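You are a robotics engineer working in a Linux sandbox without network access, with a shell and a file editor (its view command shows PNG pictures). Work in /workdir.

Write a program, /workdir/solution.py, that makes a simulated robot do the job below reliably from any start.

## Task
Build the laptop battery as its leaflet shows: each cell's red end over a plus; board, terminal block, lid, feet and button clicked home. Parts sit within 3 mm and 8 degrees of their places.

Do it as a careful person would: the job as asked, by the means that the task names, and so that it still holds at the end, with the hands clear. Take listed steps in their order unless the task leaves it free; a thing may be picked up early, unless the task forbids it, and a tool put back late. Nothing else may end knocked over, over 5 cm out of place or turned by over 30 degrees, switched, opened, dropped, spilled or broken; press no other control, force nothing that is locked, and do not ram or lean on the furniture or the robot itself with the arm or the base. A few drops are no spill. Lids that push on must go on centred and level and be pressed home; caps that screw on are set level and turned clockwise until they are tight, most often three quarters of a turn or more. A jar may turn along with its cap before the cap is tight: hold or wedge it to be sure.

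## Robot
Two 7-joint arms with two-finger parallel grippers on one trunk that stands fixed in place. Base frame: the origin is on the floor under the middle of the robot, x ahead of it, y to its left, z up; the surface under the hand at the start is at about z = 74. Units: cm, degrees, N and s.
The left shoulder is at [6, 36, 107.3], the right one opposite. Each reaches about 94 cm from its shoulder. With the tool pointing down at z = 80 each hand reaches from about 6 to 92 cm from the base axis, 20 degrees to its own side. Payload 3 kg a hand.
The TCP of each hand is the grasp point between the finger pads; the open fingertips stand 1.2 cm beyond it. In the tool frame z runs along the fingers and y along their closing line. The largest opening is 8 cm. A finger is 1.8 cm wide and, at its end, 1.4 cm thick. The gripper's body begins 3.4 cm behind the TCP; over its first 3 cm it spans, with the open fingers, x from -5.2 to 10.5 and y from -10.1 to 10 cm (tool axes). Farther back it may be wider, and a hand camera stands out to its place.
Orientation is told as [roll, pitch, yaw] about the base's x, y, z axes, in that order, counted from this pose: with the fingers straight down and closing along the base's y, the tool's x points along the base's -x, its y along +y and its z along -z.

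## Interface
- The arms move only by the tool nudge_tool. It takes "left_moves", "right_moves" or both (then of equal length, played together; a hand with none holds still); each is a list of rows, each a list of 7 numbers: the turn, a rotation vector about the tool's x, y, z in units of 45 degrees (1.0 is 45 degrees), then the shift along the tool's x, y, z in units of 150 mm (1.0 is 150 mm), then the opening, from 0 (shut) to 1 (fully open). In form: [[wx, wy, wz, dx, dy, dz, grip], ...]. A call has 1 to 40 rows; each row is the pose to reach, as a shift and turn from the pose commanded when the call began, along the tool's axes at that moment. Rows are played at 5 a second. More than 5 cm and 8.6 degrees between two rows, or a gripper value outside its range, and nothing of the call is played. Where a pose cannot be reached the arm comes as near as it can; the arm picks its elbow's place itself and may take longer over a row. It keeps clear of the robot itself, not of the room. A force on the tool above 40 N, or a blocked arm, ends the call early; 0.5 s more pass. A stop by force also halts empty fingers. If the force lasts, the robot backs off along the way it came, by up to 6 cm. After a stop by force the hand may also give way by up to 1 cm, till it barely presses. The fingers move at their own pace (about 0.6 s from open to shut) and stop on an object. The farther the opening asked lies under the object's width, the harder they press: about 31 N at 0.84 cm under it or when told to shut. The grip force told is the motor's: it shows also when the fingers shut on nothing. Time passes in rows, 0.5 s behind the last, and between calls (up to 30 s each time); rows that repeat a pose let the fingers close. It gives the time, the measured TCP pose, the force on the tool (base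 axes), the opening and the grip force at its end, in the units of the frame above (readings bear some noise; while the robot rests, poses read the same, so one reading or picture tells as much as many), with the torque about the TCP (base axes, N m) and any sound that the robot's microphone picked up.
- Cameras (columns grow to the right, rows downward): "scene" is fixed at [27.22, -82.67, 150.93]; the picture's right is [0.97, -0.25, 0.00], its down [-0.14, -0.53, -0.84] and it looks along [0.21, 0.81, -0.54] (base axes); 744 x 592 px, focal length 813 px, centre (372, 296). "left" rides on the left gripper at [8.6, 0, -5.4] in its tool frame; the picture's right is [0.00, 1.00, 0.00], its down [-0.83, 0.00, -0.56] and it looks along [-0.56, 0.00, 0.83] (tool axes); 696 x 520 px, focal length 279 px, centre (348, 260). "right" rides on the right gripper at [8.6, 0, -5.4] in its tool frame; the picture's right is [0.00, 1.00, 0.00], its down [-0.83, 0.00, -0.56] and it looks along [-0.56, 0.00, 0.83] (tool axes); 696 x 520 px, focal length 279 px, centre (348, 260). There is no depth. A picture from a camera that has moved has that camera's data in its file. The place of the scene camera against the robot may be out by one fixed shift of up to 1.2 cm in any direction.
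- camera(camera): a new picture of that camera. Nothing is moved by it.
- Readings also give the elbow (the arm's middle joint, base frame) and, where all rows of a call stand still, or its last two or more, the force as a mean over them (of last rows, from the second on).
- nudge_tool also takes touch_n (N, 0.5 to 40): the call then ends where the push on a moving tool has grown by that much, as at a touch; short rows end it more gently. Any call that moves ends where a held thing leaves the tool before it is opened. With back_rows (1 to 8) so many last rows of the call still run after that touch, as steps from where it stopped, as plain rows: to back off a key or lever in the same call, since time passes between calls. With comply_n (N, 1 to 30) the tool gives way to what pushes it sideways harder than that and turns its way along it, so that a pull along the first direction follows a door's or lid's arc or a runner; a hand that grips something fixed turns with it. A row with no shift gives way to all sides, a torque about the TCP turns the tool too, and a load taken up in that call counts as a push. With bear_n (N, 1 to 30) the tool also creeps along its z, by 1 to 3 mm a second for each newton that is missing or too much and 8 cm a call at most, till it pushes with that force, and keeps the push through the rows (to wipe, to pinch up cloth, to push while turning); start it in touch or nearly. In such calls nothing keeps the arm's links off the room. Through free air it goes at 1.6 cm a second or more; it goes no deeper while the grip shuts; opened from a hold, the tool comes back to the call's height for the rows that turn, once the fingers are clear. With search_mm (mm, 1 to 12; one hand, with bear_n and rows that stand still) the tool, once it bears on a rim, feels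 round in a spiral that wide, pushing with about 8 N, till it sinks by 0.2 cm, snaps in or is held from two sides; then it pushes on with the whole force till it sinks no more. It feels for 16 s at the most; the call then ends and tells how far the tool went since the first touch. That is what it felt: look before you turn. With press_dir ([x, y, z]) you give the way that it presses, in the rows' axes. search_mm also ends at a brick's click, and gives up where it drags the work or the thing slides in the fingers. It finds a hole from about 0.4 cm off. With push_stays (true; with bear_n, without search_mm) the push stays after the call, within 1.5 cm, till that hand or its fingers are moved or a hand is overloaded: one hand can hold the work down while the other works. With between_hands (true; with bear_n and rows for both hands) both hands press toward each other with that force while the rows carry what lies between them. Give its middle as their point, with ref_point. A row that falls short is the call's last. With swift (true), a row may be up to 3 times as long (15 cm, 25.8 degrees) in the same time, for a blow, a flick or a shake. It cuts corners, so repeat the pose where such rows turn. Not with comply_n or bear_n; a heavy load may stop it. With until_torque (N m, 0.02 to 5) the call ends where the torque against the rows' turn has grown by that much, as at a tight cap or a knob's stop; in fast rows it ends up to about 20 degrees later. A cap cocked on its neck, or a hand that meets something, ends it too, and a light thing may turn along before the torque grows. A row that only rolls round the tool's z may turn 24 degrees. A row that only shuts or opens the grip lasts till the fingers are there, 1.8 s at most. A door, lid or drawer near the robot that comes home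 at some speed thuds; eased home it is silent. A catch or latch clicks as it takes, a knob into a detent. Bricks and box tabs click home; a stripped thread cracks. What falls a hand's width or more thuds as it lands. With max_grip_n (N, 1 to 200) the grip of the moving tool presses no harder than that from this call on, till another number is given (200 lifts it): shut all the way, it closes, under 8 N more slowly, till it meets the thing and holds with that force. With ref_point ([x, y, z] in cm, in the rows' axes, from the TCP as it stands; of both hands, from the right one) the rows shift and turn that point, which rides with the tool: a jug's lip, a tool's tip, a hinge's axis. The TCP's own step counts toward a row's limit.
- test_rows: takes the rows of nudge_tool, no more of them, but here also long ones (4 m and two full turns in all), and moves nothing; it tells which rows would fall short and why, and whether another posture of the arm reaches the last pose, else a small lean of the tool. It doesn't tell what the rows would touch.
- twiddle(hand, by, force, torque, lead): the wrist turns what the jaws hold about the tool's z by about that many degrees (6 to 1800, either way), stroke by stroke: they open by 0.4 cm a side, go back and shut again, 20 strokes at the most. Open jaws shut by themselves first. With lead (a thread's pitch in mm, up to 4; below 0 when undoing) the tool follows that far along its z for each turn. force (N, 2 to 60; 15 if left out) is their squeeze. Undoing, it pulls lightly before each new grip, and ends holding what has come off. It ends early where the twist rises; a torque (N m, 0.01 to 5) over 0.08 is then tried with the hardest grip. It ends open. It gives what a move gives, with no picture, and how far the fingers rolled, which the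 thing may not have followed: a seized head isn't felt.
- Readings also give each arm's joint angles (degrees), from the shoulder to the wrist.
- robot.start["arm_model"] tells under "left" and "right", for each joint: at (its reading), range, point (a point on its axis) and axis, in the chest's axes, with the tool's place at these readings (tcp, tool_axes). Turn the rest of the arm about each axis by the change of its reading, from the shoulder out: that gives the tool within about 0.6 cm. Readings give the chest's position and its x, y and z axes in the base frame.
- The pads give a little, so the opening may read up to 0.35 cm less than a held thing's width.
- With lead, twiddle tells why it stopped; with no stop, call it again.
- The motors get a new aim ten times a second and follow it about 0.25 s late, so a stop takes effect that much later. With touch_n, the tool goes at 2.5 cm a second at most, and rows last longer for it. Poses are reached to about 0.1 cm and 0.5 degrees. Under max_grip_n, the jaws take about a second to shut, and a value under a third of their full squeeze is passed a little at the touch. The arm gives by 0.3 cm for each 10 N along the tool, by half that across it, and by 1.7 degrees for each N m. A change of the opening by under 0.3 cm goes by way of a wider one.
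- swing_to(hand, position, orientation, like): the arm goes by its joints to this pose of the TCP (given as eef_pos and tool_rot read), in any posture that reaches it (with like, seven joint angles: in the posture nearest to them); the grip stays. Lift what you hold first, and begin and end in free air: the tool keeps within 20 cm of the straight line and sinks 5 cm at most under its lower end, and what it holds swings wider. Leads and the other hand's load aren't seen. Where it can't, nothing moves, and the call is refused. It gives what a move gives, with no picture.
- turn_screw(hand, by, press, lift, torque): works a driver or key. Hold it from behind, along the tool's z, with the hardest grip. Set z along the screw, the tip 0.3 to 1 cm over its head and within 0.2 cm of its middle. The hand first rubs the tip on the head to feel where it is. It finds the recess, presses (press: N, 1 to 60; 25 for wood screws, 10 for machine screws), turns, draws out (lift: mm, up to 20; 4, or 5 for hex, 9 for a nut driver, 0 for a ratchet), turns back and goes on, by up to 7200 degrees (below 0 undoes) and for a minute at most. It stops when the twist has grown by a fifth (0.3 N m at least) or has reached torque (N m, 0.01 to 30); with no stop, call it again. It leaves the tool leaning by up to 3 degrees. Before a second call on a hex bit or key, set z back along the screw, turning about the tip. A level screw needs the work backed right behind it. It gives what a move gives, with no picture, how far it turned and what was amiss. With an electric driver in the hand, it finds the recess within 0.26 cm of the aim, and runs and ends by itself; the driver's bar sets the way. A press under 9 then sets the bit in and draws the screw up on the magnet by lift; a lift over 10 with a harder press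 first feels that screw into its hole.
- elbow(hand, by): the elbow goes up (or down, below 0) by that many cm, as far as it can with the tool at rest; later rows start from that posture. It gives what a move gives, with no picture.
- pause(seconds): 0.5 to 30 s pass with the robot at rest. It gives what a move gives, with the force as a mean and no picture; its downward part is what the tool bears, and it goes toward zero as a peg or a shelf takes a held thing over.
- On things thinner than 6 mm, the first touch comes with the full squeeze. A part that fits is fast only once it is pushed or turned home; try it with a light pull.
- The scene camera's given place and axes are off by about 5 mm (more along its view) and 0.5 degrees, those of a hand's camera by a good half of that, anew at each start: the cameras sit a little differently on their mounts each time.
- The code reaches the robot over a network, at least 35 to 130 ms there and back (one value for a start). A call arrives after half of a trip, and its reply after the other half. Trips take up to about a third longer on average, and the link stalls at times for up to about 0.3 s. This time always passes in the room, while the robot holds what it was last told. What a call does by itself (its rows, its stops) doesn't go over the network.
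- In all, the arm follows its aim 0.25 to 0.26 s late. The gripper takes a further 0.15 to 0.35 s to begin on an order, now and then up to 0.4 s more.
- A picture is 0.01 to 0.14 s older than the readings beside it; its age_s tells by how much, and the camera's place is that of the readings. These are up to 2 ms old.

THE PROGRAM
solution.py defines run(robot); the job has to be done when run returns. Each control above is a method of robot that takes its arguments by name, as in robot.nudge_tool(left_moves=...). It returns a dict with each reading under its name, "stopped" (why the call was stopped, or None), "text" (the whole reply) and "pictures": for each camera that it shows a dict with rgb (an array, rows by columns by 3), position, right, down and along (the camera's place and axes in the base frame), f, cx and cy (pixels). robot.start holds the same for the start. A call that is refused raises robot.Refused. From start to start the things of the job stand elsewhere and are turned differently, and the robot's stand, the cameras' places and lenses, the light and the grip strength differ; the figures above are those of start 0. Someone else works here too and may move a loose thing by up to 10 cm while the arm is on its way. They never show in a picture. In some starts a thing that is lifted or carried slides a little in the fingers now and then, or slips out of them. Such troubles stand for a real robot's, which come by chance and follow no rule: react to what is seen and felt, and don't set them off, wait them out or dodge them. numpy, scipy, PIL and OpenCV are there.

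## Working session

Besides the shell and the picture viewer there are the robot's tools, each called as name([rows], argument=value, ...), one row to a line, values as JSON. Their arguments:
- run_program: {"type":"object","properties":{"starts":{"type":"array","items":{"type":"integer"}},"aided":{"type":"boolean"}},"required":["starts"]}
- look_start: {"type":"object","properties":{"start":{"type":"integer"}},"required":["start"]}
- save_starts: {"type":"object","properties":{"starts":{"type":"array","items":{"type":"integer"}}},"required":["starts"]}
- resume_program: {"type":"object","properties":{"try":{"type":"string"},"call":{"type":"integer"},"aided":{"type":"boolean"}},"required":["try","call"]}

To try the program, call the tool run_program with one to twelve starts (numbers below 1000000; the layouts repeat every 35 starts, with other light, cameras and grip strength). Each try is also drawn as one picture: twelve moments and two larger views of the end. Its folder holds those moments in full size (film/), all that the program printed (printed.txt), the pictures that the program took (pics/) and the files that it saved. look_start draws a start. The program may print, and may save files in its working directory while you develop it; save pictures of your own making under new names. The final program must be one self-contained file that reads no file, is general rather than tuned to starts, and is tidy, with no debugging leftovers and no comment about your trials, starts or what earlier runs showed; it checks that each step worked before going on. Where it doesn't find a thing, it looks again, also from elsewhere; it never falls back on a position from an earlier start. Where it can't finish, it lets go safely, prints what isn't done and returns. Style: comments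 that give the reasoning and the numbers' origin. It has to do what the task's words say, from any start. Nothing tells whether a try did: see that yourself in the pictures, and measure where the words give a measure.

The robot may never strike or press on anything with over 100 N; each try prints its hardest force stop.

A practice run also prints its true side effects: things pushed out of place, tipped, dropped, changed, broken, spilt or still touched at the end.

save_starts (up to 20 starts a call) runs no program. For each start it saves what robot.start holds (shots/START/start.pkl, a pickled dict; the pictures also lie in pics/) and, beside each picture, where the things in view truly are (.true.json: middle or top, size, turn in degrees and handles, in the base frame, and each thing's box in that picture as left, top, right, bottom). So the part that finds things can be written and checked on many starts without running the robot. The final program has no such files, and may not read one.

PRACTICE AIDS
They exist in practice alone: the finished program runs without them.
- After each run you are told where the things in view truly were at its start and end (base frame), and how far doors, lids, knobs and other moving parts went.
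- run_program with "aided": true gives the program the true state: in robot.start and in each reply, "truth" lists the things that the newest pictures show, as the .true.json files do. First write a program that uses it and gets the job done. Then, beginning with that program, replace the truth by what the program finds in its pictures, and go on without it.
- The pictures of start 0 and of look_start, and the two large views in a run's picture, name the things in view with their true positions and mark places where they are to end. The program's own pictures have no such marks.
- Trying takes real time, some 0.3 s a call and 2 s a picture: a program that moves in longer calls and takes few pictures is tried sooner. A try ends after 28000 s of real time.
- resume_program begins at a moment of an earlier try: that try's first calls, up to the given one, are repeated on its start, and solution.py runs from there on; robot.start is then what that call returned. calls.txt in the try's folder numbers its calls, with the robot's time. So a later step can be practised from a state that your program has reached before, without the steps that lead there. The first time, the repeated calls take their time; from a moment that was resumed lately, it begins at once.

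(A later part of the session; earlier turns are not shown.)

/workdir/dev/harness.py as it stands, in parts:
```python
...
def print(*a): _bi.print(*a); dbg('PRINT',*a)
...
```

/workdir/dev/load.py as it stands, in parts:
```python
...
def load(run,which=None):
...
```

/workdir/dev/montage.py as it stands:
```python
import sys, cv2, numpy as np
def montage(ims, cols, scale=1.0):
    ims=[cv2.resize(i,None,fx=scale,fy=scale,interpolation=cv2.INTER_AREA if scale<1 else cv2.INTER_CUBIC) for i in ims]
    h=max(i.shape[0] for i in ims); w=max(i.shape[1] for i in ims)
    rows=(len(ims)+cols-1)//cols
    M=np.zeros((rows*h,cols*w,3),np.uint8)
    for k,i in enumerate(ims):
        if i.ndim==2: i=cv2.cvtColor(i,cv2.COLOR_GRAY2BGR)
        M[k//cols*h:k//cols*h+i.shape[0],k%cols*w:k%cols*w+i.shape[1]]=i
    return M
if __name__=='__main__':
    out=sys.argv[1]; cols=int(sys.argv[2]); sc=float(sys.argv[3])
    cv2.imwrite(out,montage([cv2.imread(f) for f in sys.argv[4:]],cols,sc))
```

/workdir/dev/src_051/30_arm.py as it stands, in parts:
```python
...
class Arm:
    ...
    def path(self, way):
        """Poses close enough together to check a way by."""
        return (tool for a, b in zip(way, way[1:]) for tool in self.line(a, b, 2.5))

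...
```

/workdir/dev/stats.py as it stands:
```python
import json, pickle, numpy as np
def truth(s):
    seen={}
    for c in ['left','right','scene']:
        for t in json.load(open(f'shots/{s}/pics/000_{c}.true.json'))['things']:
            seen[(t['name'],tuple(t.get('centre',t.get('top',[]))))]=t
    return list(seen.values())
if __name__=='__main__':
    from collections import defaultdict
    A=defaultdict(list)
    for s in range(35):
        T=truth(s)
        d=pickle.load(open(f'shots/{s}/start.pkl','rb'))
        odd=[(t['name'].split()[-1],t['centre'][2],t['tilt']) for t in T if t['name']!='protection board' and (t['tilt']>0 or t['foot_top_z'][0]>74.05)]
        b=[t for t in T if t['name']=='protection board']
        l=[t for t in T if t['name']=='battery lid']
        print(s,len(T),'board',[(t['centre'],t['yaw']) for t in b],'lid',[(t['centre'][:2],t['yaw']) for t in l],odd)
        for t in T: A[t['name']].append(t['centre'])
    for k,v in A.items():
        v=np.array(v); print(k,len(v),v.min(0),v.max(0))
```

run_program(starts=[236,237,238,239,240,241,242,243,244,245,246,247])

```text
start 236: the program ran to its end; ended at 741 s after 429 calls; force stops 0; side effects: none; picture: runs/051_start236/film.png
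truly, at the start (base frame, cm): battery cell middle [43.3, 38.8, 75.2], turned 26.0 degrees; battery cell middle [50.6, 50.0, 74.9], turned 145.0 degrees; battery cell middle [56.7, 43.6, 75.2], turned -88.0 degrees; battery cell middle [38.1, 19.9, 74.9], turned 108.0 degrees; battery cell middle [74.1, 36.5, 74.9], turned 64.0 degrees; battery cell middle [66.8, 42.9, 75.3], turned 82.0 degrees; contact plate middle [40.3, 29.9, 74.9], turned -86.0 degrees; contact plate middle [45.4, 2.8, 74.9], turned -62.0 degrees; contact plate middle [47.6, 32.0, 74.9], turned -86.0 degrees; contact plate middle [56.9, -4.6, 74.9], turned -16.0 degrees; protection board middle [46.2, 10.5, 75.4], turned -90.0 degrees; terminal block middle [64.3, -7.9, 75.2], turned 63.0 degrees; battery lid middle [73.2, 14.1, 74.9], turned -92.0 degrees; battery foot middle [52.1, 25.5, 74.5], turned 30.0 degrees; battery foot middle [73.1, -8.8, 74.5], turned 19.0 degrees; release button middle [51.3, -2.2, 74.6], turned -3.0 degrees
truly, at the end (base frame, cm): terminal block middle [58.7, 3.0, 76.3], turned 90.0 degrees; battery lid middle [58.7, 15.4, 76.9], turned -90.0 degrees; battery foot middle [58.7, 7.0, 77.8], turned 19.0 degrees; cell rest middle [56.9, 38.8, 74.3], turned -92.0 degrees; slotted stand middle [46.2, 18.5, 74.6], turned -90.0 degrees; battery shell middle [58.7, 15.4, 75.4], turned -90.0 degrees
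The battery is built.

start 237: the program ran to its end; ended at 799 s after 446 calls; force stops 0; side effects: none; picture: runs/051_start237/film.png
truly, at the start (base frame, cm): battery cell middle [84.6, 35.7, 74.9], turned 88.0 degrees; battery cell middle [65.3, 34.1, 74.9], turned 161.0 degrees; battery cell middle [58.9, 49.8, 74.9], turned 117.0 degrees; battery cell middle [72.3, 48.6, 74.9], turned -95.0 degrees; battery cell middle [60.3, 40.5, 75.4], turned 40.0 degrees; battery cell middle [51.9, 32.6, 74.9], turned -26.0 degrees; contact plate middle [48.7, 14.2, 74.9], turned -46.0 degrees; contact plate middle [79.1, 32.7, 74.9], turned 103.0 degrees; contact plate middle [54.8, -3.5, 74.9], turned 128.0 degrees; contact plate middle [48.7, 20.4, 74.9], turned 179.0 degrees; protection board middle [58.1, 8.9, 75.4], turned -89.0 degrees; terminal block middle [57.5, -10.3, 75.2], turned 41.0 degrees; battery lid middle [80.4, 13.3, 74.9], turned -82.0 degrees; battery foot middle [69.6, -5.9, 74.5], turned 126.0 degrees; battery foot middle [76.0, -10.4, 74.5], turned 79.0 degrees; release button middle [51.0, 4.8, 74.6], turned 84.0 degrees
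truly, at the end (base frame, cm): terminal block middle [68.8, 3.0, 76.3], turned 90.0 degrees; battery lid middle [68.8, 15.4, 76.9], turned -90.0 degrees; battery foot middle [68.7, 26.2, 77.8], turned 126.0 degrees; battery foot middle [68.8, 7.0, 77.8], turned 79.0 degrees; release button middle [68.7, 21.6, 77.9], turned 90.0 degrees; slotted stand middle [58.0, 16.9, 74.6], turned -89.0 degrees; cell rest middle [68.4, 39.8, 74.3], turned -90.0 degrees; battery shell middle [68.8, 15.4, 75.4], turned -90.0 degrees
Looking again, as the cell is no longer where it was.
The battery is built.

start 238: the program ran to its end; ended at 821 s after 472 calls; force stops 0; side effects: none; picture: runs/051_start238/film.png
truly, at the start (base frame, cm): battery cell middle [83.6, 46.2, 74.9], turned 71.0 degrees; battery cell middle [76.4, 39.5, 74.9], turned 74.0 degrees; battery cell middle [39.7, 33.2, 74.9], turned 143.0 degrees; battery cell middle [51.0, 49.8, 74.9], turned -118.0 degrees; battery cell middle [58.7, 44.4, 75.3], turned -119.0 degrees; battery cell middle [38.1, 27.3, 74.9], turned -176.0 degrees; contact plate middle [51.9, 19.1, 74.9], turned 47.0 degrees; contact plate middle [39.5, 42.4, 74.9], turned 95.0 degrees; contact plate middle [39.2, 8.1, 74.9], turned 163.0 degrees; contact plate middle [56.8, -5.0, 74.9], turned 92.0 degrees; protection board middle [46.2, 10.5, 75.4], turned -90.0 degrees; terminal block middle [46.8, -8.1, 75.2], turned 121.0 degrees; battery lid middle [69.5, 8.6, 74.9], turned -83.0 degrees; battery foot middle [47.7, 0.3, 74.5], turned -111.0 degrees; battery foot middle [37.9, 1.8, 74.5], turned 50.0 degrees; release button middle [38.7, 23.3, 74.6], turned 105.0 degrees
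truly, at the end (base frame, cm): terminal block middle [58.7, 3.1, 76.3], turned 90.0 degrees; battery lid middle [58.7, 15.5, 76.9], turned -90.0 degrees; battery foot middle [58.8, 26.3, 77.8], turned -111.0 degrees; battery foot middle [58.7, 7.1, 77.8], turned 66.0 degrees; release button middle [58.8, 21.7, 77.9], turned 90.0 degrees; cell rest middle [58.1, 40.1, 74.3], turned -90.0 degrees; slotted stand middle [46.2, 18.5, 74.6], turned -90.0 degrees; battery shell middle [58.7, 15.5, 75.4], turned -90.0 degrees
Looking again, as the hand did not arrive (stopped in row 13 (left hand): the held thing left the tool; the commanded pose is now the measured one).
The battery is built.

start 239: the program ran to its end; ended at 721 s after 424 calls; force stops 0; side effects: none; picture: runs/051_start239/film.png
truly, at the start (base frame, cm): battery cell middle [44.9, 45.3, 74.9], turned 49.0 degrees; battery cell middle [44.5, 55.0, 74.9], turned -2.0 degrees; battery cell middle [71.5, 53.1, 75.4], turned 63.0 degrees; battery cell middle [61.4, 46.8, 75.3], turned -98.0 degrees; battery cell middle [49.6, 35.6, 74.9], turned -9.0 degrees; battery cell middle [82.8, 51.9, 74.9], turned -48.0 degrees; contact plate middle [51.5, 55.0, 75.2], turned -173.0 degrees; contact plate middle [74.6, 40.4, 74.9], turned 27.0 degrees; contact plate middle [46.3, 7.6, 74.9], turned 118.0 degrees; contact plate middle [44.0, 14.5, 74.9], turned -167.0 degrees; protection board middle [51.7, 13.7, 75.4], turned -93.0 degrees; terminal block middle [57.3, -0.2, 75.2], turned 107.0 degrees; battery lid middle [77.1, 21.3, 74.9], turned 85.0 degrees; battery foot middle [52.7, -0.2, 74.5], turned -140.0 degrees; battery foot middle [56.0, 6.1, 74.5], turned 26.0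 degrees; release button middle [66.7, 7.4, 74.6], turned 64.0 degrees
truly, at the end (base frame, cm): terminal block middle [63.7, 13.1, 76.3], turned 90.0 degrees; battery lid middle [63.7, 25.5, 76.9], turned -90.0 degrees; battery foot middle [63.7, 36.3, 77.8], turned -140.0 degrees; battery foot middle [63.6, 17.1, 77.8], turned 25.0 degrees; release button middle [63.7, 31.7, 77.9], turned 90.0 degrees; cell rest middle [63.3, 49.6, 74.3], turned -87.0 degrees
Looking again, as the lid is no longer where it was.
The battery is built.

start 240: the program ran to its end; ended at 805 s after 464 calls; force stops 0; side effects: none; picture: runs/051_start240/film.png
truly, at the start (base frame, cm): battery cell middle [31.3, 34.5, 74.9], turned -1.0 degrees; battery cell middle [46.9, 46.2, 74.9], turned 0.0 degrees; battery cell middle [36.3, 41.7, 75.3], turned -93.0 degrees; battery cell middle [57.3, 44.4, 75.3], turned -52.0 degrees; battery cell middle [32.2, 44.1, 74.9], turned 90.0 degrees; battery cell middle [61.9, 33.0, 74.9], turned -166.0 degrees; contact plate middle [44.9, 32.6, 74.9], turned -111.0 degrees; contact plate middle [42.9, 13.2, 74.9], turned 17.0 degrees; contact plate middle [65.7, 6.4, 74.9], turned 4.0 degrees; contact plate middle [38.3, -2.0, 74.9], turned 45.0 degrees; protection board middle [36.2, 10.5, 75.4], turned -90.0 degrees; terminal block middle [30.4, 2.6, 75.2], turned 50.0 degrees; battery lid middle [60.3, 12.9, 74.9], turned -89.0 degrees; battery foot middle [32.9, -12.7, 74.5], turned 78.0 degrees; battery foot middle [43.5, -9.4, 74.5], turned -154.0 degrees; release button middle [63.1, -6.6, 74.6], turned 154.0 degrees
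truly, at the end (base frame, cm): terminal block middle [48.7, 3.1, 76.3], turned 90.0 degrees; battery lid middle [48.7, 15.5, 76.9], turned -90.0 degrees; battery foot middle [48.7, 7.1, 77.8], turned 93.0 degrees; battery foot middle [48.7, 26.3, 77.8], turned -139.0 degrees; release button middle [48.7, 21.7, 77.9], turned 90.0 degrees; cell rest middle [48.2, 40.0, 74.3], turned -90.0 degrees; battery shell middle [48.7, 15.5, 75.4], turned -90.0 degrees; slotted stand middle [36.2, 18.5, 74.6], turned -90.0 degrees; parts stand middle [46.2, -76.0, 74.7], turned -90.0 degrees
The battery is built.

start 241: the program ran to its end; ended at 1054 s after 587 calls; force stops 0; side effects: none; picture: runs/051_start241/film.png
truly, at the start (base frame, cm): battery cell middle [58.2, 50.0, 75.3], turned -90.0 degrees; battery cell middle [84.6, 47.8, 74.9], turned 97.0 degrees; battery cell middle [76.6, 59.1, 74.9], turned 63.0 degrees; battery cell middle [50.6, 54.6, 74.9], turned 112.0 degrees; battery cell middle [60.1, 58.1, 74.9], turned 157.0 degrees; battery cell middle [69.3, 59.6, 74.9], turned -124.0 degrees; contact plate middle [50.0, 47.1, 74.9], turned 155.0 degrees; contact plate middle [87.0, 33.2, 74.9], turned 169.0 degrees; contact plate middle [63.3, 41.6, 74.9], turned -94.0 degrees; contact plate middle [54.8, 21.9, 74.7], turned -175.0 degrees; protection board middle [58.6, 20.0, 75.4], turned -85.0 degrees; terminal block middle [74.5, 32.3, 75.2], turned 170.0 degrees; battery lid middle [79.9, 24.5, 74.9], turned -90.0 degrees; battery foot middle [70.7, -1.0, 74.5], turned 130.0 degrees; battery foot middle [58.8, 1.2, 74.5], turned -139.0 degrees; release button middle [57.3, 8.3, 74.6], turned -88.0 degrees
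truly, at the end (base frame, cm): terminal block middle [68.7, 13.1, 76.3], turned 90.0 degrees; battery lid middle [68.7, 25.5, 76.9], turned -90.0 degrees; battery foot middle [68.8, 17.1, 77.8], turned 119.0 degrees; battery foot middle [68.7, 36.3, 77.8], turned -123.0 degrees; release button middle [68.7, 31.7, 77.9], turned -90.0 degrees; cell rest middle [68.2, 50.0, 74.3], turned -90.0 degrees; slotted stand middle [57.9, 27.9, 74.6], turned -85.0 degrees
Looking again, as the hand did not arrive (stopped in row 18 (left hand): the held thing left the tool; the commanded pose is now the measured one).
Looking again, as the hand did not arrive (stopped in row 18 (left hand): the held thing left the tool; the commanded pose is now the measured one).
Looking again, as the hand did not rise (stopped in row 6 (left hand): the held thing left the tool; the commanded pose is now the measured one).
Looking again, as the hand did not arrive (stopped in row 14 (left hand): the held thing left the tool; the commanded pose is now the measured one).
The battery is built.

start 242: the program ran to its end; ended at 941 s after 550 calls; force stops 0; side effects: none; picture: runs/051_start242/film.png
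truly, at the start (base frame, cm): battery cell middle [62.1, 48.0, 74.9], turned 20.0 degrees; battery cell middle [70.5, 40.5, 75.4], turned 44.0 degrees; battery cell middle [78.6, 49.2, 74.9], turned -40.0 degrees; battery cell middle [51.5, 41.6, 74.9], turned 50.0 degrees; battery cell middle [58.3, 32.3, 74.9], turned 14.0 degrees; battery cell middle [89.0, 42.5, 74.9], turned 84.0 degrees; contact plate middle [49.2, 17.7, 74.9], turned 30.0 degrees; contact plate middle [58.1, 3.2, 74.9], turned -21.0 degrees; contact plate middle [55.4, -3.9, 74.9], turned -127.0 degrees; contact plate middle [60.9, -6.9, 74.9], turned 160.0 degrees; protection board middle [56.2, 10.5, 75.4], turned -90.0 degrees; terminal block middle [81.3, -2.0, 75.2], turned 146.0 degrees; battery lid middle [78.7, 18.3, 74.9], turned -86.0 degrees; battery foot middle [62.5, 5.8, 74.5], turned -34.0 degrees; battery foot middle [73.5, -14.1, 74.5], turned -161.0 degrees; release button middle [72.0, -5.3, 74.6], turned -141.0 degrees
truly, at the end (base frame, cm): terminal block middle [68.7, 3.1, 76.3], turned 89.0 degrees; battery lid middle [68.7, 15.5, 76.9], turned -90.0 degrees; battery foot middle [68.7, 26.3, 77.8], turned -33.0 degrees; battery foot middle [68.8, 7.1, 77.8], turned -146.0 degrees; release button middle [68.7, 21.7, 77.9], turned -90.0 degrees; slotted stand middle [56.2, 18.5, 74.6], turned -90.0 degrees
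Looking again, as the hand did not rise (stopped in row 5 (left hand): the held thing left the tool; the commanded pose is now the measured one).
Looking again, as the cell is no longer where it was.
Looking again, as the hand did not arrive (stopped in row 10 (left hand): the held thing left the tool; the commanded pose is now the measured one).
The battery is built.

start 243: the program ran to its end; ended at 804 s after 458 calls; force stops 0; side effects: none; picture: runs/051_start243/film.png
truly, at the start (base frame, cm): battery cell middle [53.8, 38.0, 74.9], turned -6.0 degrees; battery cell middle [83.6, 48.1, 74.9], turned -176.0 degrees; battery cell middle [48.1, 55.1, 74.9], turned 52.0 degrees; battery cell middle [65.6, 54.4, 74.9], turned -137.0 degrees; battery cell middle [46.6, 46.1, 74.9], turned -126.0 degrees; battery cell middle [73.3, 37.5, 74.9], turned 13.0 degrees; contact plate middle [47.5, 7.5, 74.9], turned -74.0 degrees; contact plate middle [54.3, 6.5, 74.9], turned -170.0 degrees; contact plate middle [52.9, -2.0, 74.9], turned 94.0 degrees; contact plate middle [56.8, -8.9, 74.9], turned -160.0 degrees; protection board middle [49.5, 15.7, 75.4], turned -95.0 degrees; terminal block middle [64.9, 0.4, 75.2], turned -49.0 degrees; battery lid middle [75.6, 20.4, 74.9], turned -89.0 degrees; battery foot middle [76.6, 3.7, 74.5], turned 115.0 degrees; battery foot middle [57.9, 3.8, 74.5], turned 53.0 degrees; release button middle [57.2, 20.2, 74.6], turned -106.0 degrees
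truly, at the end (base frame, cm): terminal block middle [63.7, 8.1, 76.3], turned -89.0 degrees; battery lid middle [63.7, 20.5, 76.9], turned -90.0 degrees; battery foot middle [63.6, 12.1, 77.8], turned 100.0 degrees; battery foot middle [63.7, 31.3, 77.8], turned 68.0 degrees; release button middle [63.7, 26.7, 77.9], turned -90.0 degrees; slotted stand middle [50.2, 23.7, 74.6], turned -95.0 degrees; cell rest middle [63.2, 45.0, 74.3], turned -90.0 degrees; battery shell middle [63.7, 20.5, 75.4], turned -90.0 degrees
The battery is built.

start 244: the program ran to its end; ended at 861 s after 505 calls; force stops 0; side effects: none; picture: runs/051_start244/film.png
truly, at the start (base frame, cm): battery cell middle [60.2, 40.3, 75.3], turned -55.0 degrees; battery cell middle [47.9, 37.1, 74.9], turned -142.0 degrees; battery cell middle [80.8, 41.9, 74.9], turned -86.0 degrees; battery cell middle [48.6, 54.2, 74.9], turned -85.0 degrees; battery cell middle [70.6, 31.5, 74.9], turned 114.0 degrees; battery cell middle [54.4, 55.0, 74.9], turned -84.0 degrees; contact plate middle [83.2, 42.5, 74.2], turned -174.0 degrees; contact plate middle [67.0, -3.7, 74.9], turned -136.0 degrees; contact plate middle [43.8, 26.2, 74.9], turned 155.0 degrees; contact plate middle [46.5, 44.2, 74.9], turned -104.0 degrees; protection board middle [50.9, 14.5, 75.4], turned -98.0 degrees; terminal block middle [46.3, 1.6, 75.2], turned -44.0 degrees; battery lid middle [77.7, 17.2, 74.9], turned -88.0 degrees; battery foot middle [49.9, 9.5, 74.5], turned 85.0 degrees; battery foot middle [63.8, 1.8, 74.5], turned -18.0 degrees; release button middle [67.4, 1.0, 74.6], turned -98.0 degrees
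truly, at the end (base frame, cm): terminal block middle [63.8, 8.1, 76.3], turned -90.0 degrees; battery lid middle [63.8, 20.5, 76.9], turned -90.0 degrees; battery foot middle [63.8, 31.3, 77.8], turned 85.0 degrees; battery foot middle [63.7, 12.1, 77.8], turned -17.0 degrees; release button middle [63.8, 26.7, 77.9], turned -90.0 degrees; slotted stand middle [52.1, 22.4, 74.6], turned -98.0 degrees; cell rest middle [63.2, 45.0, 74.3], turned -90.0 degrees
Looking again, as the contact plate is not in the fingers.
The battery is built.

start 245: the program ran to its end; ended at 857 s after 520 calls; force stops 0; side effects: none; picture: runs/051_start245/film.png
truly, at the start (base frame, cm): battery cell middle [47.8, 43.6, 74.9], turned 77.0 degrees; battery cell middle [79.1, 46.6, 74.9], turned -14.0 degrees; battery cell middle [67.1, 38.0, 74.9], turned -34.0 degrees; battery cell middle [43.3, 34.8, 74.9], turned 123.0 degrees; battery cell middle [84.0, 53.7, 74.9], turned -155.0 degrees; battery cell middle [69.2, 47.3, 75.3], turned -73.0 degrees; contact plate middle [55.9, 37.1, 74.9], turned -46.0 degrees; contact plate middle [75.4, 37.4, 74.9], turned -103.0 degrees; contact plate middle [43.4, 24.0, 74.9], turned 152.0 degrees; contact plate middle [54.3, 8.5, 74.9], turned -115.0 degrees; protection board middle [51.2, 15.5, 75.4], turned -90.0 degrees; terminal block middle [46.6, 5.0, 75.2], turned -151.0 degrees; battery lid middle [76.7, 17.4, 74.9], turned -89.0 degrees; battery foot middle [70.4, 21.7, 74.5], turned -115.0 degrees; battery foot middle [53.2, -5.2, 74.5], turned 62.0 degrees; release button middle [58.1, 1.8, 74.6], turned -174.0 degrees
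truly, at the end (base frame, cm): terminal block middle [63.7, 8.1, 76.3], turned -90.0 degrees; battery lid middle [63.7, 20.5, 76.9], turned -90.0 degrees; battery foot middle [63.7, 12.1, 77.8], turned -100.0 degrees; battery foot middle [63.6, 31.3, 77.8], turned 63.0 degrees; release button middle [63.6, 26.7, 77.9], turned -90.0 degrees; slotted stand middle [51.2, 23.5, 74.6], turned -90.0 degrees; cell rest middle [63.2, 45.0, 74.3], turned -90.0 degrees
Looking again, as the hand did not arrive (stopped in row 19 (left hand): the held thing left the tool; the commanded pose is now the measured one).
Looking again, as the hand did not arrive (stopped in row 18 (left hand): the held thing left the tool; the commanded pose is now the measured one).
Looking again, as the hand did not arrive (stopped in row 8 (left hand): the held thing left the tool; the commanded pose is now the measured one).
Looking again, as the hand did not rise (stopped in row 5 (left hand): the held thing left the tool; the commanded pose is now the measured one).
The battery is built.

start 246: the program ran to its end; ended at 858 s after 469 calls; force stops 0; side effects: none; picture: runs/051_start246/film.png
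truly, at the start (base frame, cm): battery cell middle [84.0, 36.1, 74.9], turned 92.0 degrees; battery cell middle [42.7, 49.2, 74.9], turned -167.0 degrees; battery cell middle [65.1, 28.6, 74.9], turned 106.0 degrees; battery cell middle [72.1, 44.6, 74.9], turned -83.0 degrees; battery cell middle [62.3, 49.7, 74.9], turned 93.0 degrees; battery cell middle [55.3, 49.5, 74.9], turned -15.0 degrees; contact plate middle [54.0, -7.2, 74.9], turned -16.0 degrees; contact plate middle [41.4, 2.4, 74.9], turned -96.0 degrees; contact plate middle [42.4, 33.3, 74.9], turned -143.0 degrees; contact plate middle [61.6, 36.9, 75.5], turned 105.0 degrees; protection board middle [46.2, 10.5, 75.4], turned -90.0 degrees; terminal block middle [70.3, -4.7, 75.2], turned 93.0 degrees; battery lid middle [73.2, 20.5, 74.9], turned 96.0 degrees; battery foot middle [47.2, 32.3, 74.5], turned 133.0 degrees; battery foot middle [62.7, -10.5, 74.5], turned 139.0 degrees; release button middle [52.2, 21.2, 74.6], turned 43.0 degrees
truly, at the end (base frame, cm): terminal block middle [58.7, 3.1, 76.3], turned 91.0 degrees; battery lid middle [58.7, 15.5, 76.9], turned -90.0 degrees; battery foot middle [58.7, 7.1, 77.8], turned 148.0 degrees; battery foot middle [58.7, 26.3, 77.8], turned 139.0 degrees; release button middle [58.7, 21.7, 77.9], turned 90.0 degrees; cell rest middle [58.2, 40.0, 74.3], turned -90.0 degrees; slotted stand middle [46.2, 18.5, 74.6], turned -90.0 degrees; battery shell middle [58.7, 15.5, 75.4], turned -90.0 degrees
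The battery is built.

start 247: the program ran to its end; ended at 873 s after 504 calls; force stops 0; side effects: none; picture: runs/051_start247/film.png
truly, at the start (base frame, cm): battery cell middle [63.1, 43.9, 75.3], turned 175.0 degrees; battery cell middle [39.9, 5.3, 74.9], turned -105.0 degrees; battery cell middle [78.9, 46.1, 74.9], turned -68.0 degrees; battery cell middle [65.5, 20.4, 74.9], turned -90.0 degrees; battery cell middle [72.5, 38.1, 74.9], turned 84.0 degrees; battery cell middle [54.5, 48.1, 74.9], turned 154.0 degrees; contact plate middle [38.8, 34.3, 74.9], turned -62.0 degrees; contact plate middle [39.6, -3.2, 74.9], turned 84.0 degrees; contact plate middle [46.9, 4.3, 74.9], turned -131.0 degrees; contact plate middle [47.4, -2.5, 74.9], turned -66.0 degrees; protection board middle [47.1, 14.0, 75.4], turned -87.0 degrees; terminal block middle [55.8, -14.9, 75.2], turned -82.0 degrees; battery lid middle [70.0, 14.5, 74.9], turned -89.0 degrees; battery foot middle [38.8, 18.5, 74.5], turned 152.0 degrees; battery foot middle [66.0, -10.7, 74.5], turned 82.0 degrees; release button middle [73.7, -5.8, 74.6], turned -60.0 degrees
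truly, at the end (base frame, cm): terminal block middle [58.8, 3.1, 76.3], turned -90.0 degrees; battery lid middle [58.8, 15.5, 76.9], turned -90.0 degrees; battery foot middle [58.8, 26.3, 77.8], turned 137.0 degrees; battery foot middle [58.7, 7.1, 77.8], turned 95.0 degrees; release button middle [58.8, 21.7, 77.9], turned -90.0 degrees; slotted stand middle [46.7, 22.0, 74.6], turned -87.0 degrees; cell rest middle [58.2, 40.0, 74.3], turned -90.0 degrees; battery shell middle [58.8, 15.5, 75.4], turned -90.0 degrees; battery leaflet middle [85.2, 18.8, 87.3], turned -90.0 degrees
The battery is built.
```

```bash
cd /workdir && OMP_NUM_THREADS=1 python dev/inside.py 051 2>&1 | tail -40; ls runs/051_start236 runs/051_start236/film; ls runs/051_start236/pics | tail -8
```

```text
051_start236 worst 0.21 cm (cell) 6.1 deg (contact plate) dz 0.12 least score 0.63 red ends right 6
051_start237 worst 0.13 cm (cell) 5.4 deg (contact plate) dz 0.19 least score 0.56 red ends right 6
051_start238 worst 0.17 cm (cell) 8.9 deg (contact plate) dz 0.15 least score 0.59 red ends right 6
051_start239 worst 0.18 cm (cell) 3.3 deg (contact plate) dz 0.08 least score 0.60 red ends right 6
051_start240 worst 0.17 cm (cell) 7.3 deg (contact plate) dz 0.13 least score 0.52 red ends right 6
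051_start241 worst 0.22 cm (cell) 3.1 deg (terminal block) dz 0.17 least score 0.51 red ends right 6
051_start242 worst 0.19 cm (cell) 4.9 deg (contact plate) dz 0.14 least score 0.51 red ends right 6
051_start243 worst 0.13 cm (cell) 3.2 deg (contact plate) dz 0.15 least score 0.63 red ends right 6
051_start244 worst 0.12 cm (cell) 3.4 deg (contact plate) dz 0.16 least score 0.55 red ends right 6
051_start245 worst 0.18 cm (cell) 6.2 deg (board) dz 0.11 least score 0.62 red ends right 6
051_start246 worst 0.18 cm (contact plate) 8.4 deg (contact plate) dz 0.15 least score 0.54 red ends right 6
051_start247 worst 0.22 cm (cell) 4.3 deg (contact plate) dz 0.12 least score 0.63 red ends right 6
runs/051_start236:
calls.txt
film
film.png
pics
printed.txt
solution.py

runs/051_start236/film:
00_0s.png
01_36s.png
02_60s.png
03_102s.png
04_128s.png
05_180s.png
06_228s.png
07_328s.png
08_410s.png
09_565s.png
10_659s.png
11_741s.png
468_left.json
468_left.png
475_left.json
475_left.png
477_left.json
477_left.png
479_left.json
479_left.png
```

View /workdir/runs/051_start236/film.png

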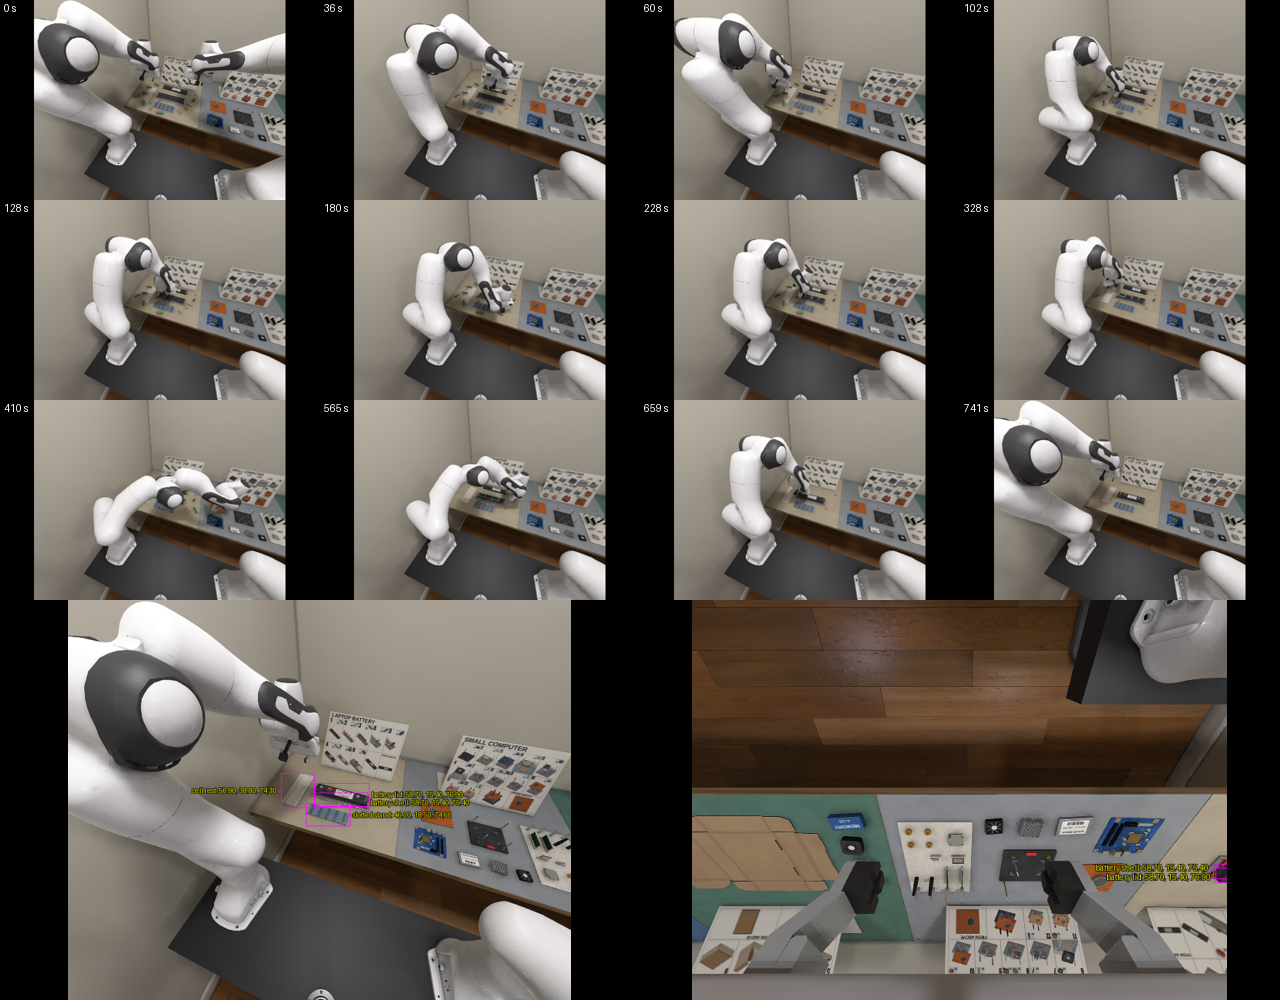

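View /workdir/runs/051_start236/pics/477_left.png

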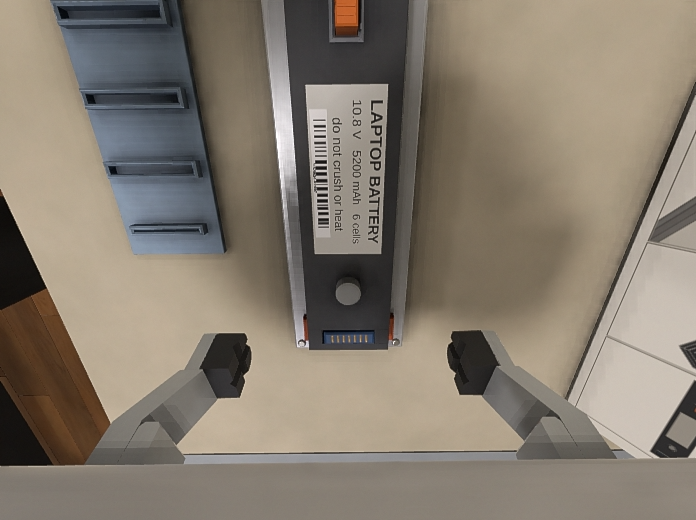

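View /workdir/out/inside.png

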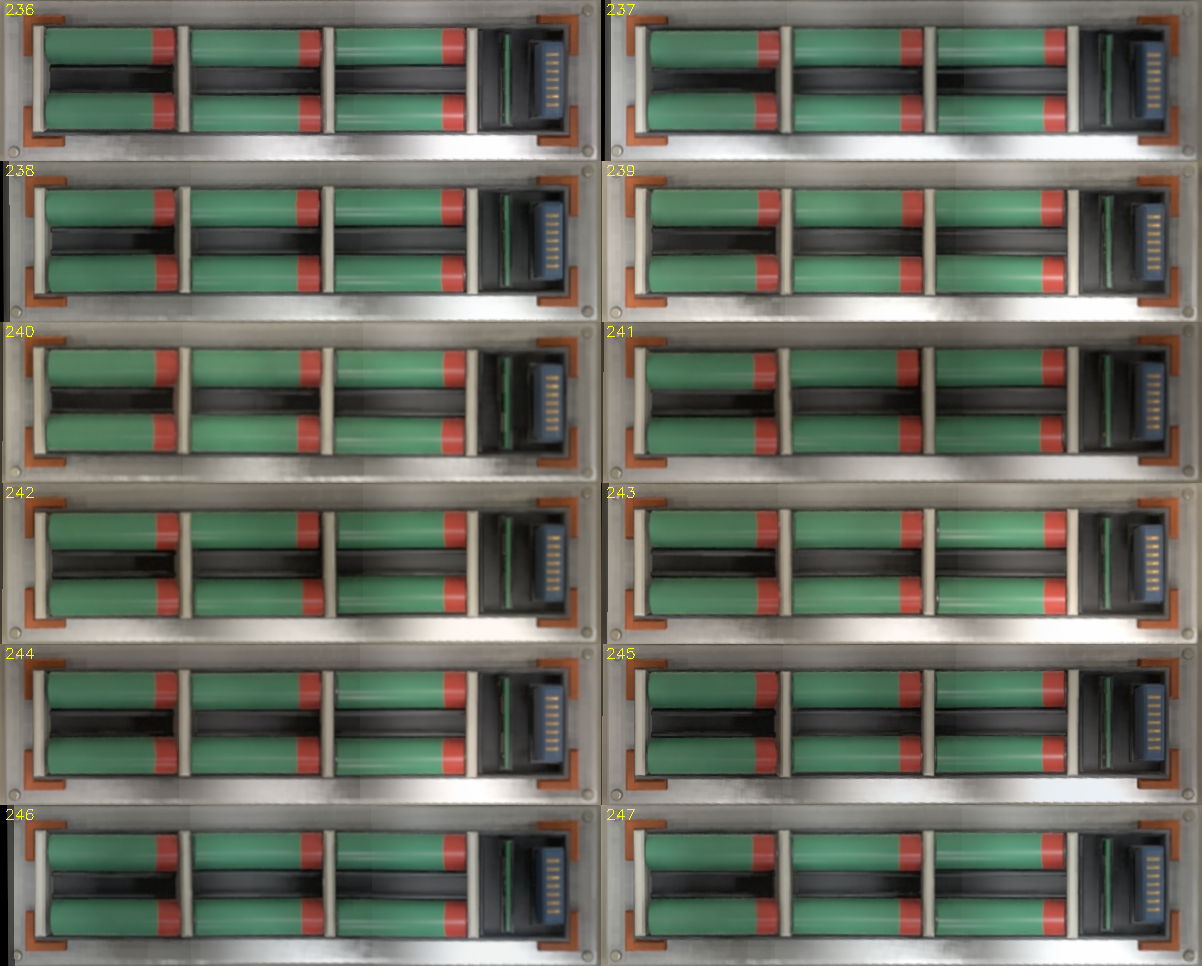

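```bash
cd /workdir && cat dev/inside.py; cat dev/check.py; cat dev/resume.py
```

```text
"""inside.py RUN: from a final-build run, rectify and measure the open battery just before the lid went on -> out/inside.png"""
exec(open('dev/load.py').read())
dbg=lambda *a:None
tiles=[]
for run in sorted(glob.glob('runs/%s_*'%sys.argv[1]),key=start_of):
    files=sorted(glob.glob(run+'/pics/*_left.png'),key=lambda f:int(os.path.basename(f).split('_')[0]))[1:]
    metas=[json.load(open(f[:-3]+'json')) for f in files]
    first=json.load(open(run+'/pics/000_left.json')); mount=inv(FINGERS_DOWN)@camera_pose(first); mount[:3,3]=CAMERA_AT
    cam=Camera(mount.copy())
    def view(k):
        p=dict(metas[k]); p['rgb']=cv2.imread(files[k])[...,::-1]; return View(p,camera_pose(p)@inv(mount),8.0,cam)
    k0=next(k for k in range(5) if spot_tray(view(k)) is not None)
    V=[view(k) for k in range(k0,k0+6)]; tray=spot_tray(V[0]); tray=calibrate(V[1:],tray); tray[2,3]=74.0; tray=calibrate(V[1:],tray,True); cam.table_tone=table_tone(V,tray)
    eyes=np.array([carry(inv(tray),m['position']) for m in metas])
    trip=[k for k in range(len(eyes)-2) if all(abs(eyes[k+i]-(x,0,19))[[0,2]].max()<2.5 for i,x in enumerate((-9,0,9)))]
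    best=None
    for k in trip:
        W=[view(k+i) for i in range(3)]
        if fit(CELL,tray@shift(*SEATS[5].place),W,lying_slack(CELL,tray,0.15,0.03,0.3,2)).score>0.4: best=W
    if best is None: print(run,'no look before the lid'); continue
    W=best; solids=[box(tray,x,y,(0,top)) for x,y,top in TRAY_BUILD]+[box(tray,(-13.6,13.6),(-2.9,2.9),(0,1.45))]
    D=[];S=[];red=[]
    for s in SEATS[:12]:
        P=tray@shift(*s.place); scr=solids+[(tray@shift(*o.place),0.9*o.kind.half) for o in SEATS[:12] if o is not s]
        f=fit(s.kind,P,W,lying_slack(s.kind,P,0.15,0.1,2,2),scr); d=difference(P,f.pose); D.append((norm(d[:2]),norm(d[4 if s.kind is CELL else 3:]),abs(d[2]))); S.append(f.score)
        if s.kind is CELL: red.append(np.allclose(right_way_round(CELL,f.pose,W,scr),f.pose))
    D=np.array(D); print(run[5:],'worst %.2f cm (%s) %.1f deg'%(D[:,0].max(),SEATS[D[:,0].argmax()].kind.name,D[:,1].max()),'(%s) dz %.2f'%(SEATS[D[:,1].argmax()].kind.name,D[:,2].max()),'least score %.2f'%min(S),'red ends right',sum(red))
    grid=plane_grid(tray@shift(z=2.7),(-15,15),(-4,4),0.05)[::-1]
    w=np.array([v.worth(grid) for v in W])**4+1e-30; im=sum(v.rgb_at(grid)*x[...,None] for v,x in zip(W,w))/w.sum(0)[...,None]
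    im=np.ascontiguousarray((255*(im/255)**0.7).astype(np.uint8)[...,::-1]); cv2.putText(im,str(start_of(run)),(4,14),0,0.5,(0,255,255),1); tiles.append(im)
cv2.imwrite('out/inside.png',montage(tiles,2))
"""check.py RUN: per try, the worst true misses of the hidden parts at the last look before the lid (aided), own measures, and clicks"""
exec(open('dev/load.py').read())
import re
for run in sorted(glob.glob('runs/%s_*'%sys.argv[1]),key=start_of):
    if not os.path.exists(run+'/cal.npz'): continue
    tray=np.load(run+'/cal.npz')['tray']; log=open(run+'/log.txt').read(); last={}
    for m in map(json.loads,open(run+'/views.jsonl')):
        for t in m['truth'] or []:
            k=KINDS.get(t['name'].split()[-1]); c=carry(inv(tray),t['centre'])
            for s in SEATS[:12]:
                if s.kind is k and norm(c-s.place)<1.2: last[s]=(norm(c-s.place),max(0 if k is CELL else min(t['tilt'],180-t['tilt']),abs(wrap(t['yaw']+90)) if k is CELL else abs(abs(t['yaw'])-90)))
    heard=' '.join(re.findall(r"'heard': '([^']*)'",log))
    own=[np.array(m.split(),float) for m in re.findall(r'THERE (?:cell|contact plate|board) True \d \S+ \[(.*?)\]',log)][-11:]
    print(run[5:],'seen %d'%len(last),'worst',np.max(list(last.values()) or [[0,0]],0),'own %.2f'%max([norm(o[:2]) for o in own] or [9]),'snap',heard.count('snap'),'pop',heard.count('pop'),'thud',heard.count('thud'),'searches',log.count('SEARCHED'),'boardtries',log.count('LOWERED board'),'setbacks',log.count('Looking again'),re.findall(r'REAL.*',log))


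# ---- practice only: a resumed try starts away from the readings that arm_model was made for ----
_arm_init = Arm.__init__
def _ainit(self, robot, side):
    _arm_init(self, robot, side)
    m = robot.start["arm_model"][side]
    self.first_joints = np.array(m["at"], float)
    self.first_pose = tool_pose(np.add(m["tcp"], robot.start["chest position"]))
Arm.__init__ = _ainit
_stock = Scout.take_stock
def _ts(self, sweep, least, fallen):
    _stock(self, sweep, SURE if not fallen else least, fallen)
    if not fallen: _stock(self, sweep, least, True)
Scout.take_stock = _ts
```

```bash
cd /workdir && cat > /tmp/find.py <<'E'
exec(open('dev/load.py').read())
for s in (238,246):
    run='runs/051_start%d'%s
    files=sorted(glob.glob(run+'/pics/*_left.png'),key=lambda f:int(os.path.basename(f).split('_')[0]))
    for f in files[-32:]:
        m=json.load(open(f[:-3]+'json')); 
        if m['position'][2]>92: print(s,os.path.basename(f),np.round(m['position'],1),m.get('time_s'))
E
OMP_NUM_THREADS=1 python /tmp/find.py; head -5 runs/051_start238/calls.txt | cut -c1-200; grep -n camera runs/051_start238/calls.txt | tail -22 | cut -c1-100;  grep -n camera runs/051_start246/calls.txt | tail -26 | cut -c1-100; grep -n "tilt" dev/harness.py | cut -c1-260
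```

```text
238 390_left.png [63.4  1.8 95.1] None
238 393_left.png [54.5  7.3 95.1] None
238 395_left.png [54.6 -3.  95. ] None
238 397_left.png [55.  -9.8 92.2] None
238 399_left.png [60.8 -0.  92.4] None
238 403_left.png [45.2 -4.2 92.2] None
238 425_left.png [58.5 24.6 92.9] None
238 427_left.png [58.5 15.5 93. ] None
238 429_left.png [58.7  6.8 93.1] None
238 518_left.png [58.7 24.7 93. ] None
238 520_left.png [58.8 15.4 93.2] None
238 522_left.png [58.4  6.6 92.9] None
246 348_left.png [46.4 -6.3 92.5] None
246 350_left.png [ 46.2 -17.7  92.7] None
246 352_left.png [ 57.8 -17.9  92.5] None
246 354_left.png [57.6 -6.4 92.4] None
246 420_left.png [58.4 24.4 93. ] None
246 423_left.png [58.8 15.5 93.2] None
246 425_left.png [58.4  6.5 93.2] None
246 513_left.png [58.7 24.5 93.1] None
246 515_left.png [58.7 15.4 93. ] None
246 517_left.png [58.6  6.7 93.2] None
1 2.6 s nudge_tool
2 5.2 s nudge_tool
3 7.4 s nudge_tool
4 7.5 s camera
5 11.2 s nudge_tool
356:356 640.1 s camera
358:358 642.8 s camera
365:365 654.9 s camera
371:371 663.7 s camera
377:377 671.3 s camera
379:379 673.0 s camera
381:381 674.7 s camera
383:383 677.1 s camera
390:390 690.9 s camera
397:397 702.7 s camera
402:402 711.9 s camera
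409:409 726.5 s camera
419:419 738.2 s camera
425:425 747.1 s camera
432:432 761.5 s camera
442:442 774.1 s camera
447:447 782.7 s camera
453:453 795.8 s camera
461:461 805.7 s camera
467:467 813.5 s camera
469:469 815.2 s camera
471:471 817.0 s camera
319:319 614.1 s camera
326:326 625.0 s camera
331:331 632.6 s camera
337:337 643.7 s camera
347:347 657.0 s camera
352:352 665.5 s camera
359:359 679.0 s camera
367:367 690.2 s camera
373:373 697.8 s camera
375:375 699.6 s camera
377:377 701.4 s camera
379:379 705.5 s camera
390:390 726.5 s camera
396:396 738.6 s camera
401:401 750.3 s camera
408:408 766.2 s camera
414:414 774.6 s camera
420:420 781.7 s camera
426:426 796.0 s camera
436:436 808.3 s camera
441:441 817.2 s camera
449:449 831.0 s camera
456:456 840.0 s camera
462:462 847.6 s camera
464:464 849.4 s camera
466:466 851.1 s camera
14:    return '| %s %s tilt %s' % (t['name'][-5:], np.round(carry(inv(T), t['centre']), 1), t['tilt'])
45:            if norm((c - place_of(v.tool))[:2]) < 2.6: dbg('     truth', t['name'], c, 'uvz', carry(inv(self.bench.frame), c), 'yaw', t['yaw'], 'tilt', t['tilt'], 'tool', carry(inv(v.tool), c), 'held', place_of(self.held.pose) if self.held else '')
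```

View /workdir/runs/051_start236/pics/475_left.png

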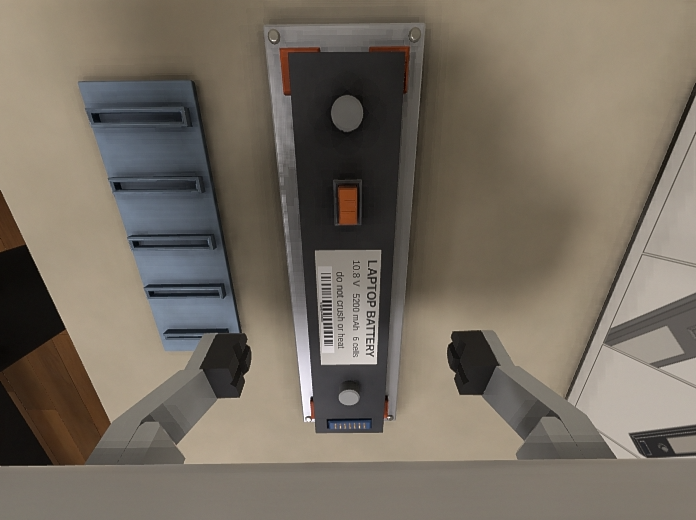

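```bash
cd /workdir && cmp solution.py dev/final_051.py && cat > dev/probe_truth.py <<'E'
def run(robot):
    r = robot.camera(camera="left")
    for t in r["truth"]:
        print(t["name"], t["centre"], "yaw", t.get("yaw"), "tilt", t.get("tilt"))
E
cp dev/probe_truth.py solution.py
```

```text
(no output)
```

resume_program(try="051_start238", call=376, aided=true)

```text
start 238: the program ran to its end; ended at 671 s after 1 calls; force stops 0; side effects: none; picture: runs/052_start238/film.png
truly, at the start (base frame, cm): battery cell middle [83.6, 46.2, 74.9], turned 71.0 degrees; battery cell middle [76.4, 39.5, 74.9], turned 74.0 degrees; battery cell middle [39.7, 33.2, 74.9], turned 143.0 degrees; battery cell middle [51.0, 49.8, 74.9], turned -118.0 degrees; battery cell middle [58.7, 44.4, 75.3], turned -119.0 degrees; battery cell middle [38.1, 27.3, 74.9], turned -176.0 degrees; contact plate middle [51.9, 19.1, 74.9], turned 47.0 degrees; contact plate middle [39.5, 42.4, 74.9], turned 95.0 degrees; contact plate middle [39.2, 8.1, 74.9], turned 163.0 degrees; contact plate middle [56.8, -5.0, 74.9], turned 92.0 degrees; protection board middle [46.2, 10.5, 75.4], turned -90.0 degrees; terminal block middle [46.8, -8.1, 75.2], turned 121.0 degrees; battery lid middle [69.5, 8.6, 74.9], turned -83.0 degrees; battery foot middle [47.7, 0.3, 74.5], turned -111.0 degrees; battery foot middle [37.9, 1.8, 74.5], turned 50.0 degrees; release button middle [38.7, 23.3, 74.6], turned 105.0 degrees
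truly, at the end (base frame, cm): battery cell middle [60.5, 25.1, 76.0], turned -90.0 degrees; battery cell middle [60.4, 17.9, 76.0], turned -90.0 degrees; battery cell middle [60.5, 10.6, 76.0], turned -90.0 degrees; battery cell middle [57.0, 10.6, 76.0], turned -90.0 degrees; battery cell middle [57.0, 17.8, 76.0], turned -90.0 degrees; battery cell middle [57.1, 24.9, 76.0], turned -89.0 degrees; contact plate middle [58.8, 21.4, 76.0], turned 90.0 degrees; contact plate middle [58.7, 7.0, 76.0], turned 90.0 degrees; contact plate middle [58.8, 14.2, 76.0], turned 90.0 degrees; contact plate middle [58.7, 28.6, 76.0], turned 90.0 degrees; protection board middle [58.7, 5.2, 76.0], turned -89.0 degrees; terminal block middle [58.7, 3.1, 76.3], turned 90.0 degrees; battery lid middle [69.5, 8.6, 74.9], turned -83.0 degrees; battery foot middle [47.7, 0.3, 74.5], turned -111.0 degrees; battery foot middle [37.9, 1.8, 74.5], turned 50.0 degrees; release button middle [38.7, 23.3, 74.6], turned 105.0 degrees
battery cell [60.5, 25.1, 76.0] yaw -90.0 tilt 4
battery cell [60.4, 17.9, 76.0] yaw -90.0 tilt 0
battery cell [60.5, 10.6, 76.0] yaw -90.0 tilt 0
battery cell [57.0, 10.6, 76.0] yaw -90.0 tilt 1
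battery cell [57.0, 17.8, 76.0] yaw -90.0 tilt 53
battery cell [57.1, 24.9, 76.0] yaw -89.0 tilt 0
contact plate [58.8, 21.4, 76.0] yaw 90.0 tilt 0
contact plate [58.7, 7.0, 76.0] yaw 90.0 tilt 0
contact plate [58.8, 14.2, 76.0] yaw 90.0 tilt 0
contact plate [58.7, 28.6, 76.0] yaw 90.0 tilt 0
protection board [58.7, 5.2, 76.0] yaw -89.0 tilt 0
terminal block [58.7, 3.1, 76.3] yaw 90.0 tilt 0
battery lid [69.5, 8.6, 74.9] yaw -83.0 tilt 0
battery foot [47.7, 0.3, 74.5] yaw -111.0 tilt 0
battery foot [37.9, 1.8, 74.5] yaw 50.0 tilt 0
release button [38.7, 23.3, 74.6] yaw 105.0 tilt 0
```

resume_program(try="051_start246", call=372, aided=true)

```text
start 246: the program ran to its end; ended at 698 s after 1 calls; force stops 0; side effects: none; picture: runs/053_start246/film.png
truly, at the start (base frame, cm): battery cell middle [84.0, 36.1, 74.9], turned 92.0 degrees; battery cell middle [42.7, 49.2, 74.9], turned -167.0 degrees; battery cell middle [65.1, 28.6, 74.9], turned 106.0 degrees; battery cell middle [72.1, 44.6, 74.9], turned -83.0 degrees; battery cell middle [62.3, 49.7, 74.9], turned 93.0 degrees; battery cell middle [55.3, 49.5, 74.9], turned -15.0 degrees; contact plate middle [54.0, -7.2, 74.9], turned -16.0 degrees; contact plate middle [41.4, 2.4, 74.9], turned -96.0 degrees; contact plate middle [42.4, 33.3, 74.9], turned -143.0 degrees; contact plate middle [61.6, 36.9, 75.5], turned 105.0 degrees; protection board middle [46.2, 10.5, 75.4], turned -90.0 degrees; terminal block middle [70.3, -4.7, 75.2], turned 93.0 degrees; battery lid middle [73.2, 20.5, 74.9], turned 96.0 degrees; battery foot middle [47.2, 32.3, 74.5], turned 133.0 degrees; battery foot middle [62.7, -10.5, 74.5], turned 139.0 degrees; release button middle [52.2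, 21.2, 74.6], turned 43.0 degrees
truly, at the end (base frame, cm): battery cell middle [60.4, 24.9, 76.0], turned -90.0 degrees; battery cell middle [60.5, 10.5, 76.0], turned -90.0 degrees; battery cell middle [57.0, 17.6, 76.0], turned -90.0 degrees; battery cell middle [60.5, 17.6, 76.0], turned -90.0 degrees; battery cell middle [57.1, 24.8, 76.0], turned -90.0 degrees; battery cell middle [57.0, 10.4, 76.0], turned -90.0 degrees; contact plate middle [58.8, 14.1, 76.0], turned -89.0 degrees; contact plate middle [58.8, 28.5, 76.0], turned -90.0 degrees; contact plate middle [58.8, 21.3, 76.0], turned -89.0 degrees; contact plate middle [58.7, 6.9, 76.0], turned 90.0 degrees; protection board middle [58.7, 5.2, 76.0], turned -90.0 degrees; terminal block middle [58.7, 3.1, 76.3], turned 90.0 degrees; battery lid middle [73.2, 20.5, 74.9], turned 96.0 degrees; battery foot middle [47.2, 32.3, 74.5], turned 133.0 degrees; battery foot middle [62.7, -10.5, 74.5], turned 139.0 degrees; release button middle [52.2, 21.2, 74.6], turned 43.0 degrees
battery cell [60.4, 24.9, 76.0] yaw -90.0 tilt 2
battery cell [60.5, 10.5, 76.0] yaw -90.0 tilt 0
battery cell [57.0, 17.6, 76.0] yaw -90.0 tilt 0
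battery cell [60.5, 17.6, 76.0] yaw -90.0 tilt 0
battery cell [57.1, 24.8, 76.0] yaw -90.0 tilt 20
battery cell [57.0, 10.4, 76.0] yaw -90.0 tilt 0
contact plate [58.8, 14.1, 76.0] yaw -89.0 tilt 0
contact plate [58.8, 28.5, 76.0] yaw -90.0 tilt 0
contact plate [58.8, 21.3, 76.0] yaw -89.0 tilt 0
contact plate [58.7, 6.9, 76.0] yaw 90.0 tilt 0
protection board [58.7, 5.2, 76.0] yaw -90.0 tilt 0
terminal block [58.7, 3.1, 76.3] yaw 90.0 tilt 0
battery lid [73.2, 20.5, 74.9] yaw 96.0 tilt 0
battery foot [47.2, 32.3, 74.5] yaw 133.0 tilt 0
battery foot [62.7, -10.5, 74.5] yaw 139.0 tilt 0
release button [52.2, 21.2, 74.6] yaw 43.0 tilt 0
```

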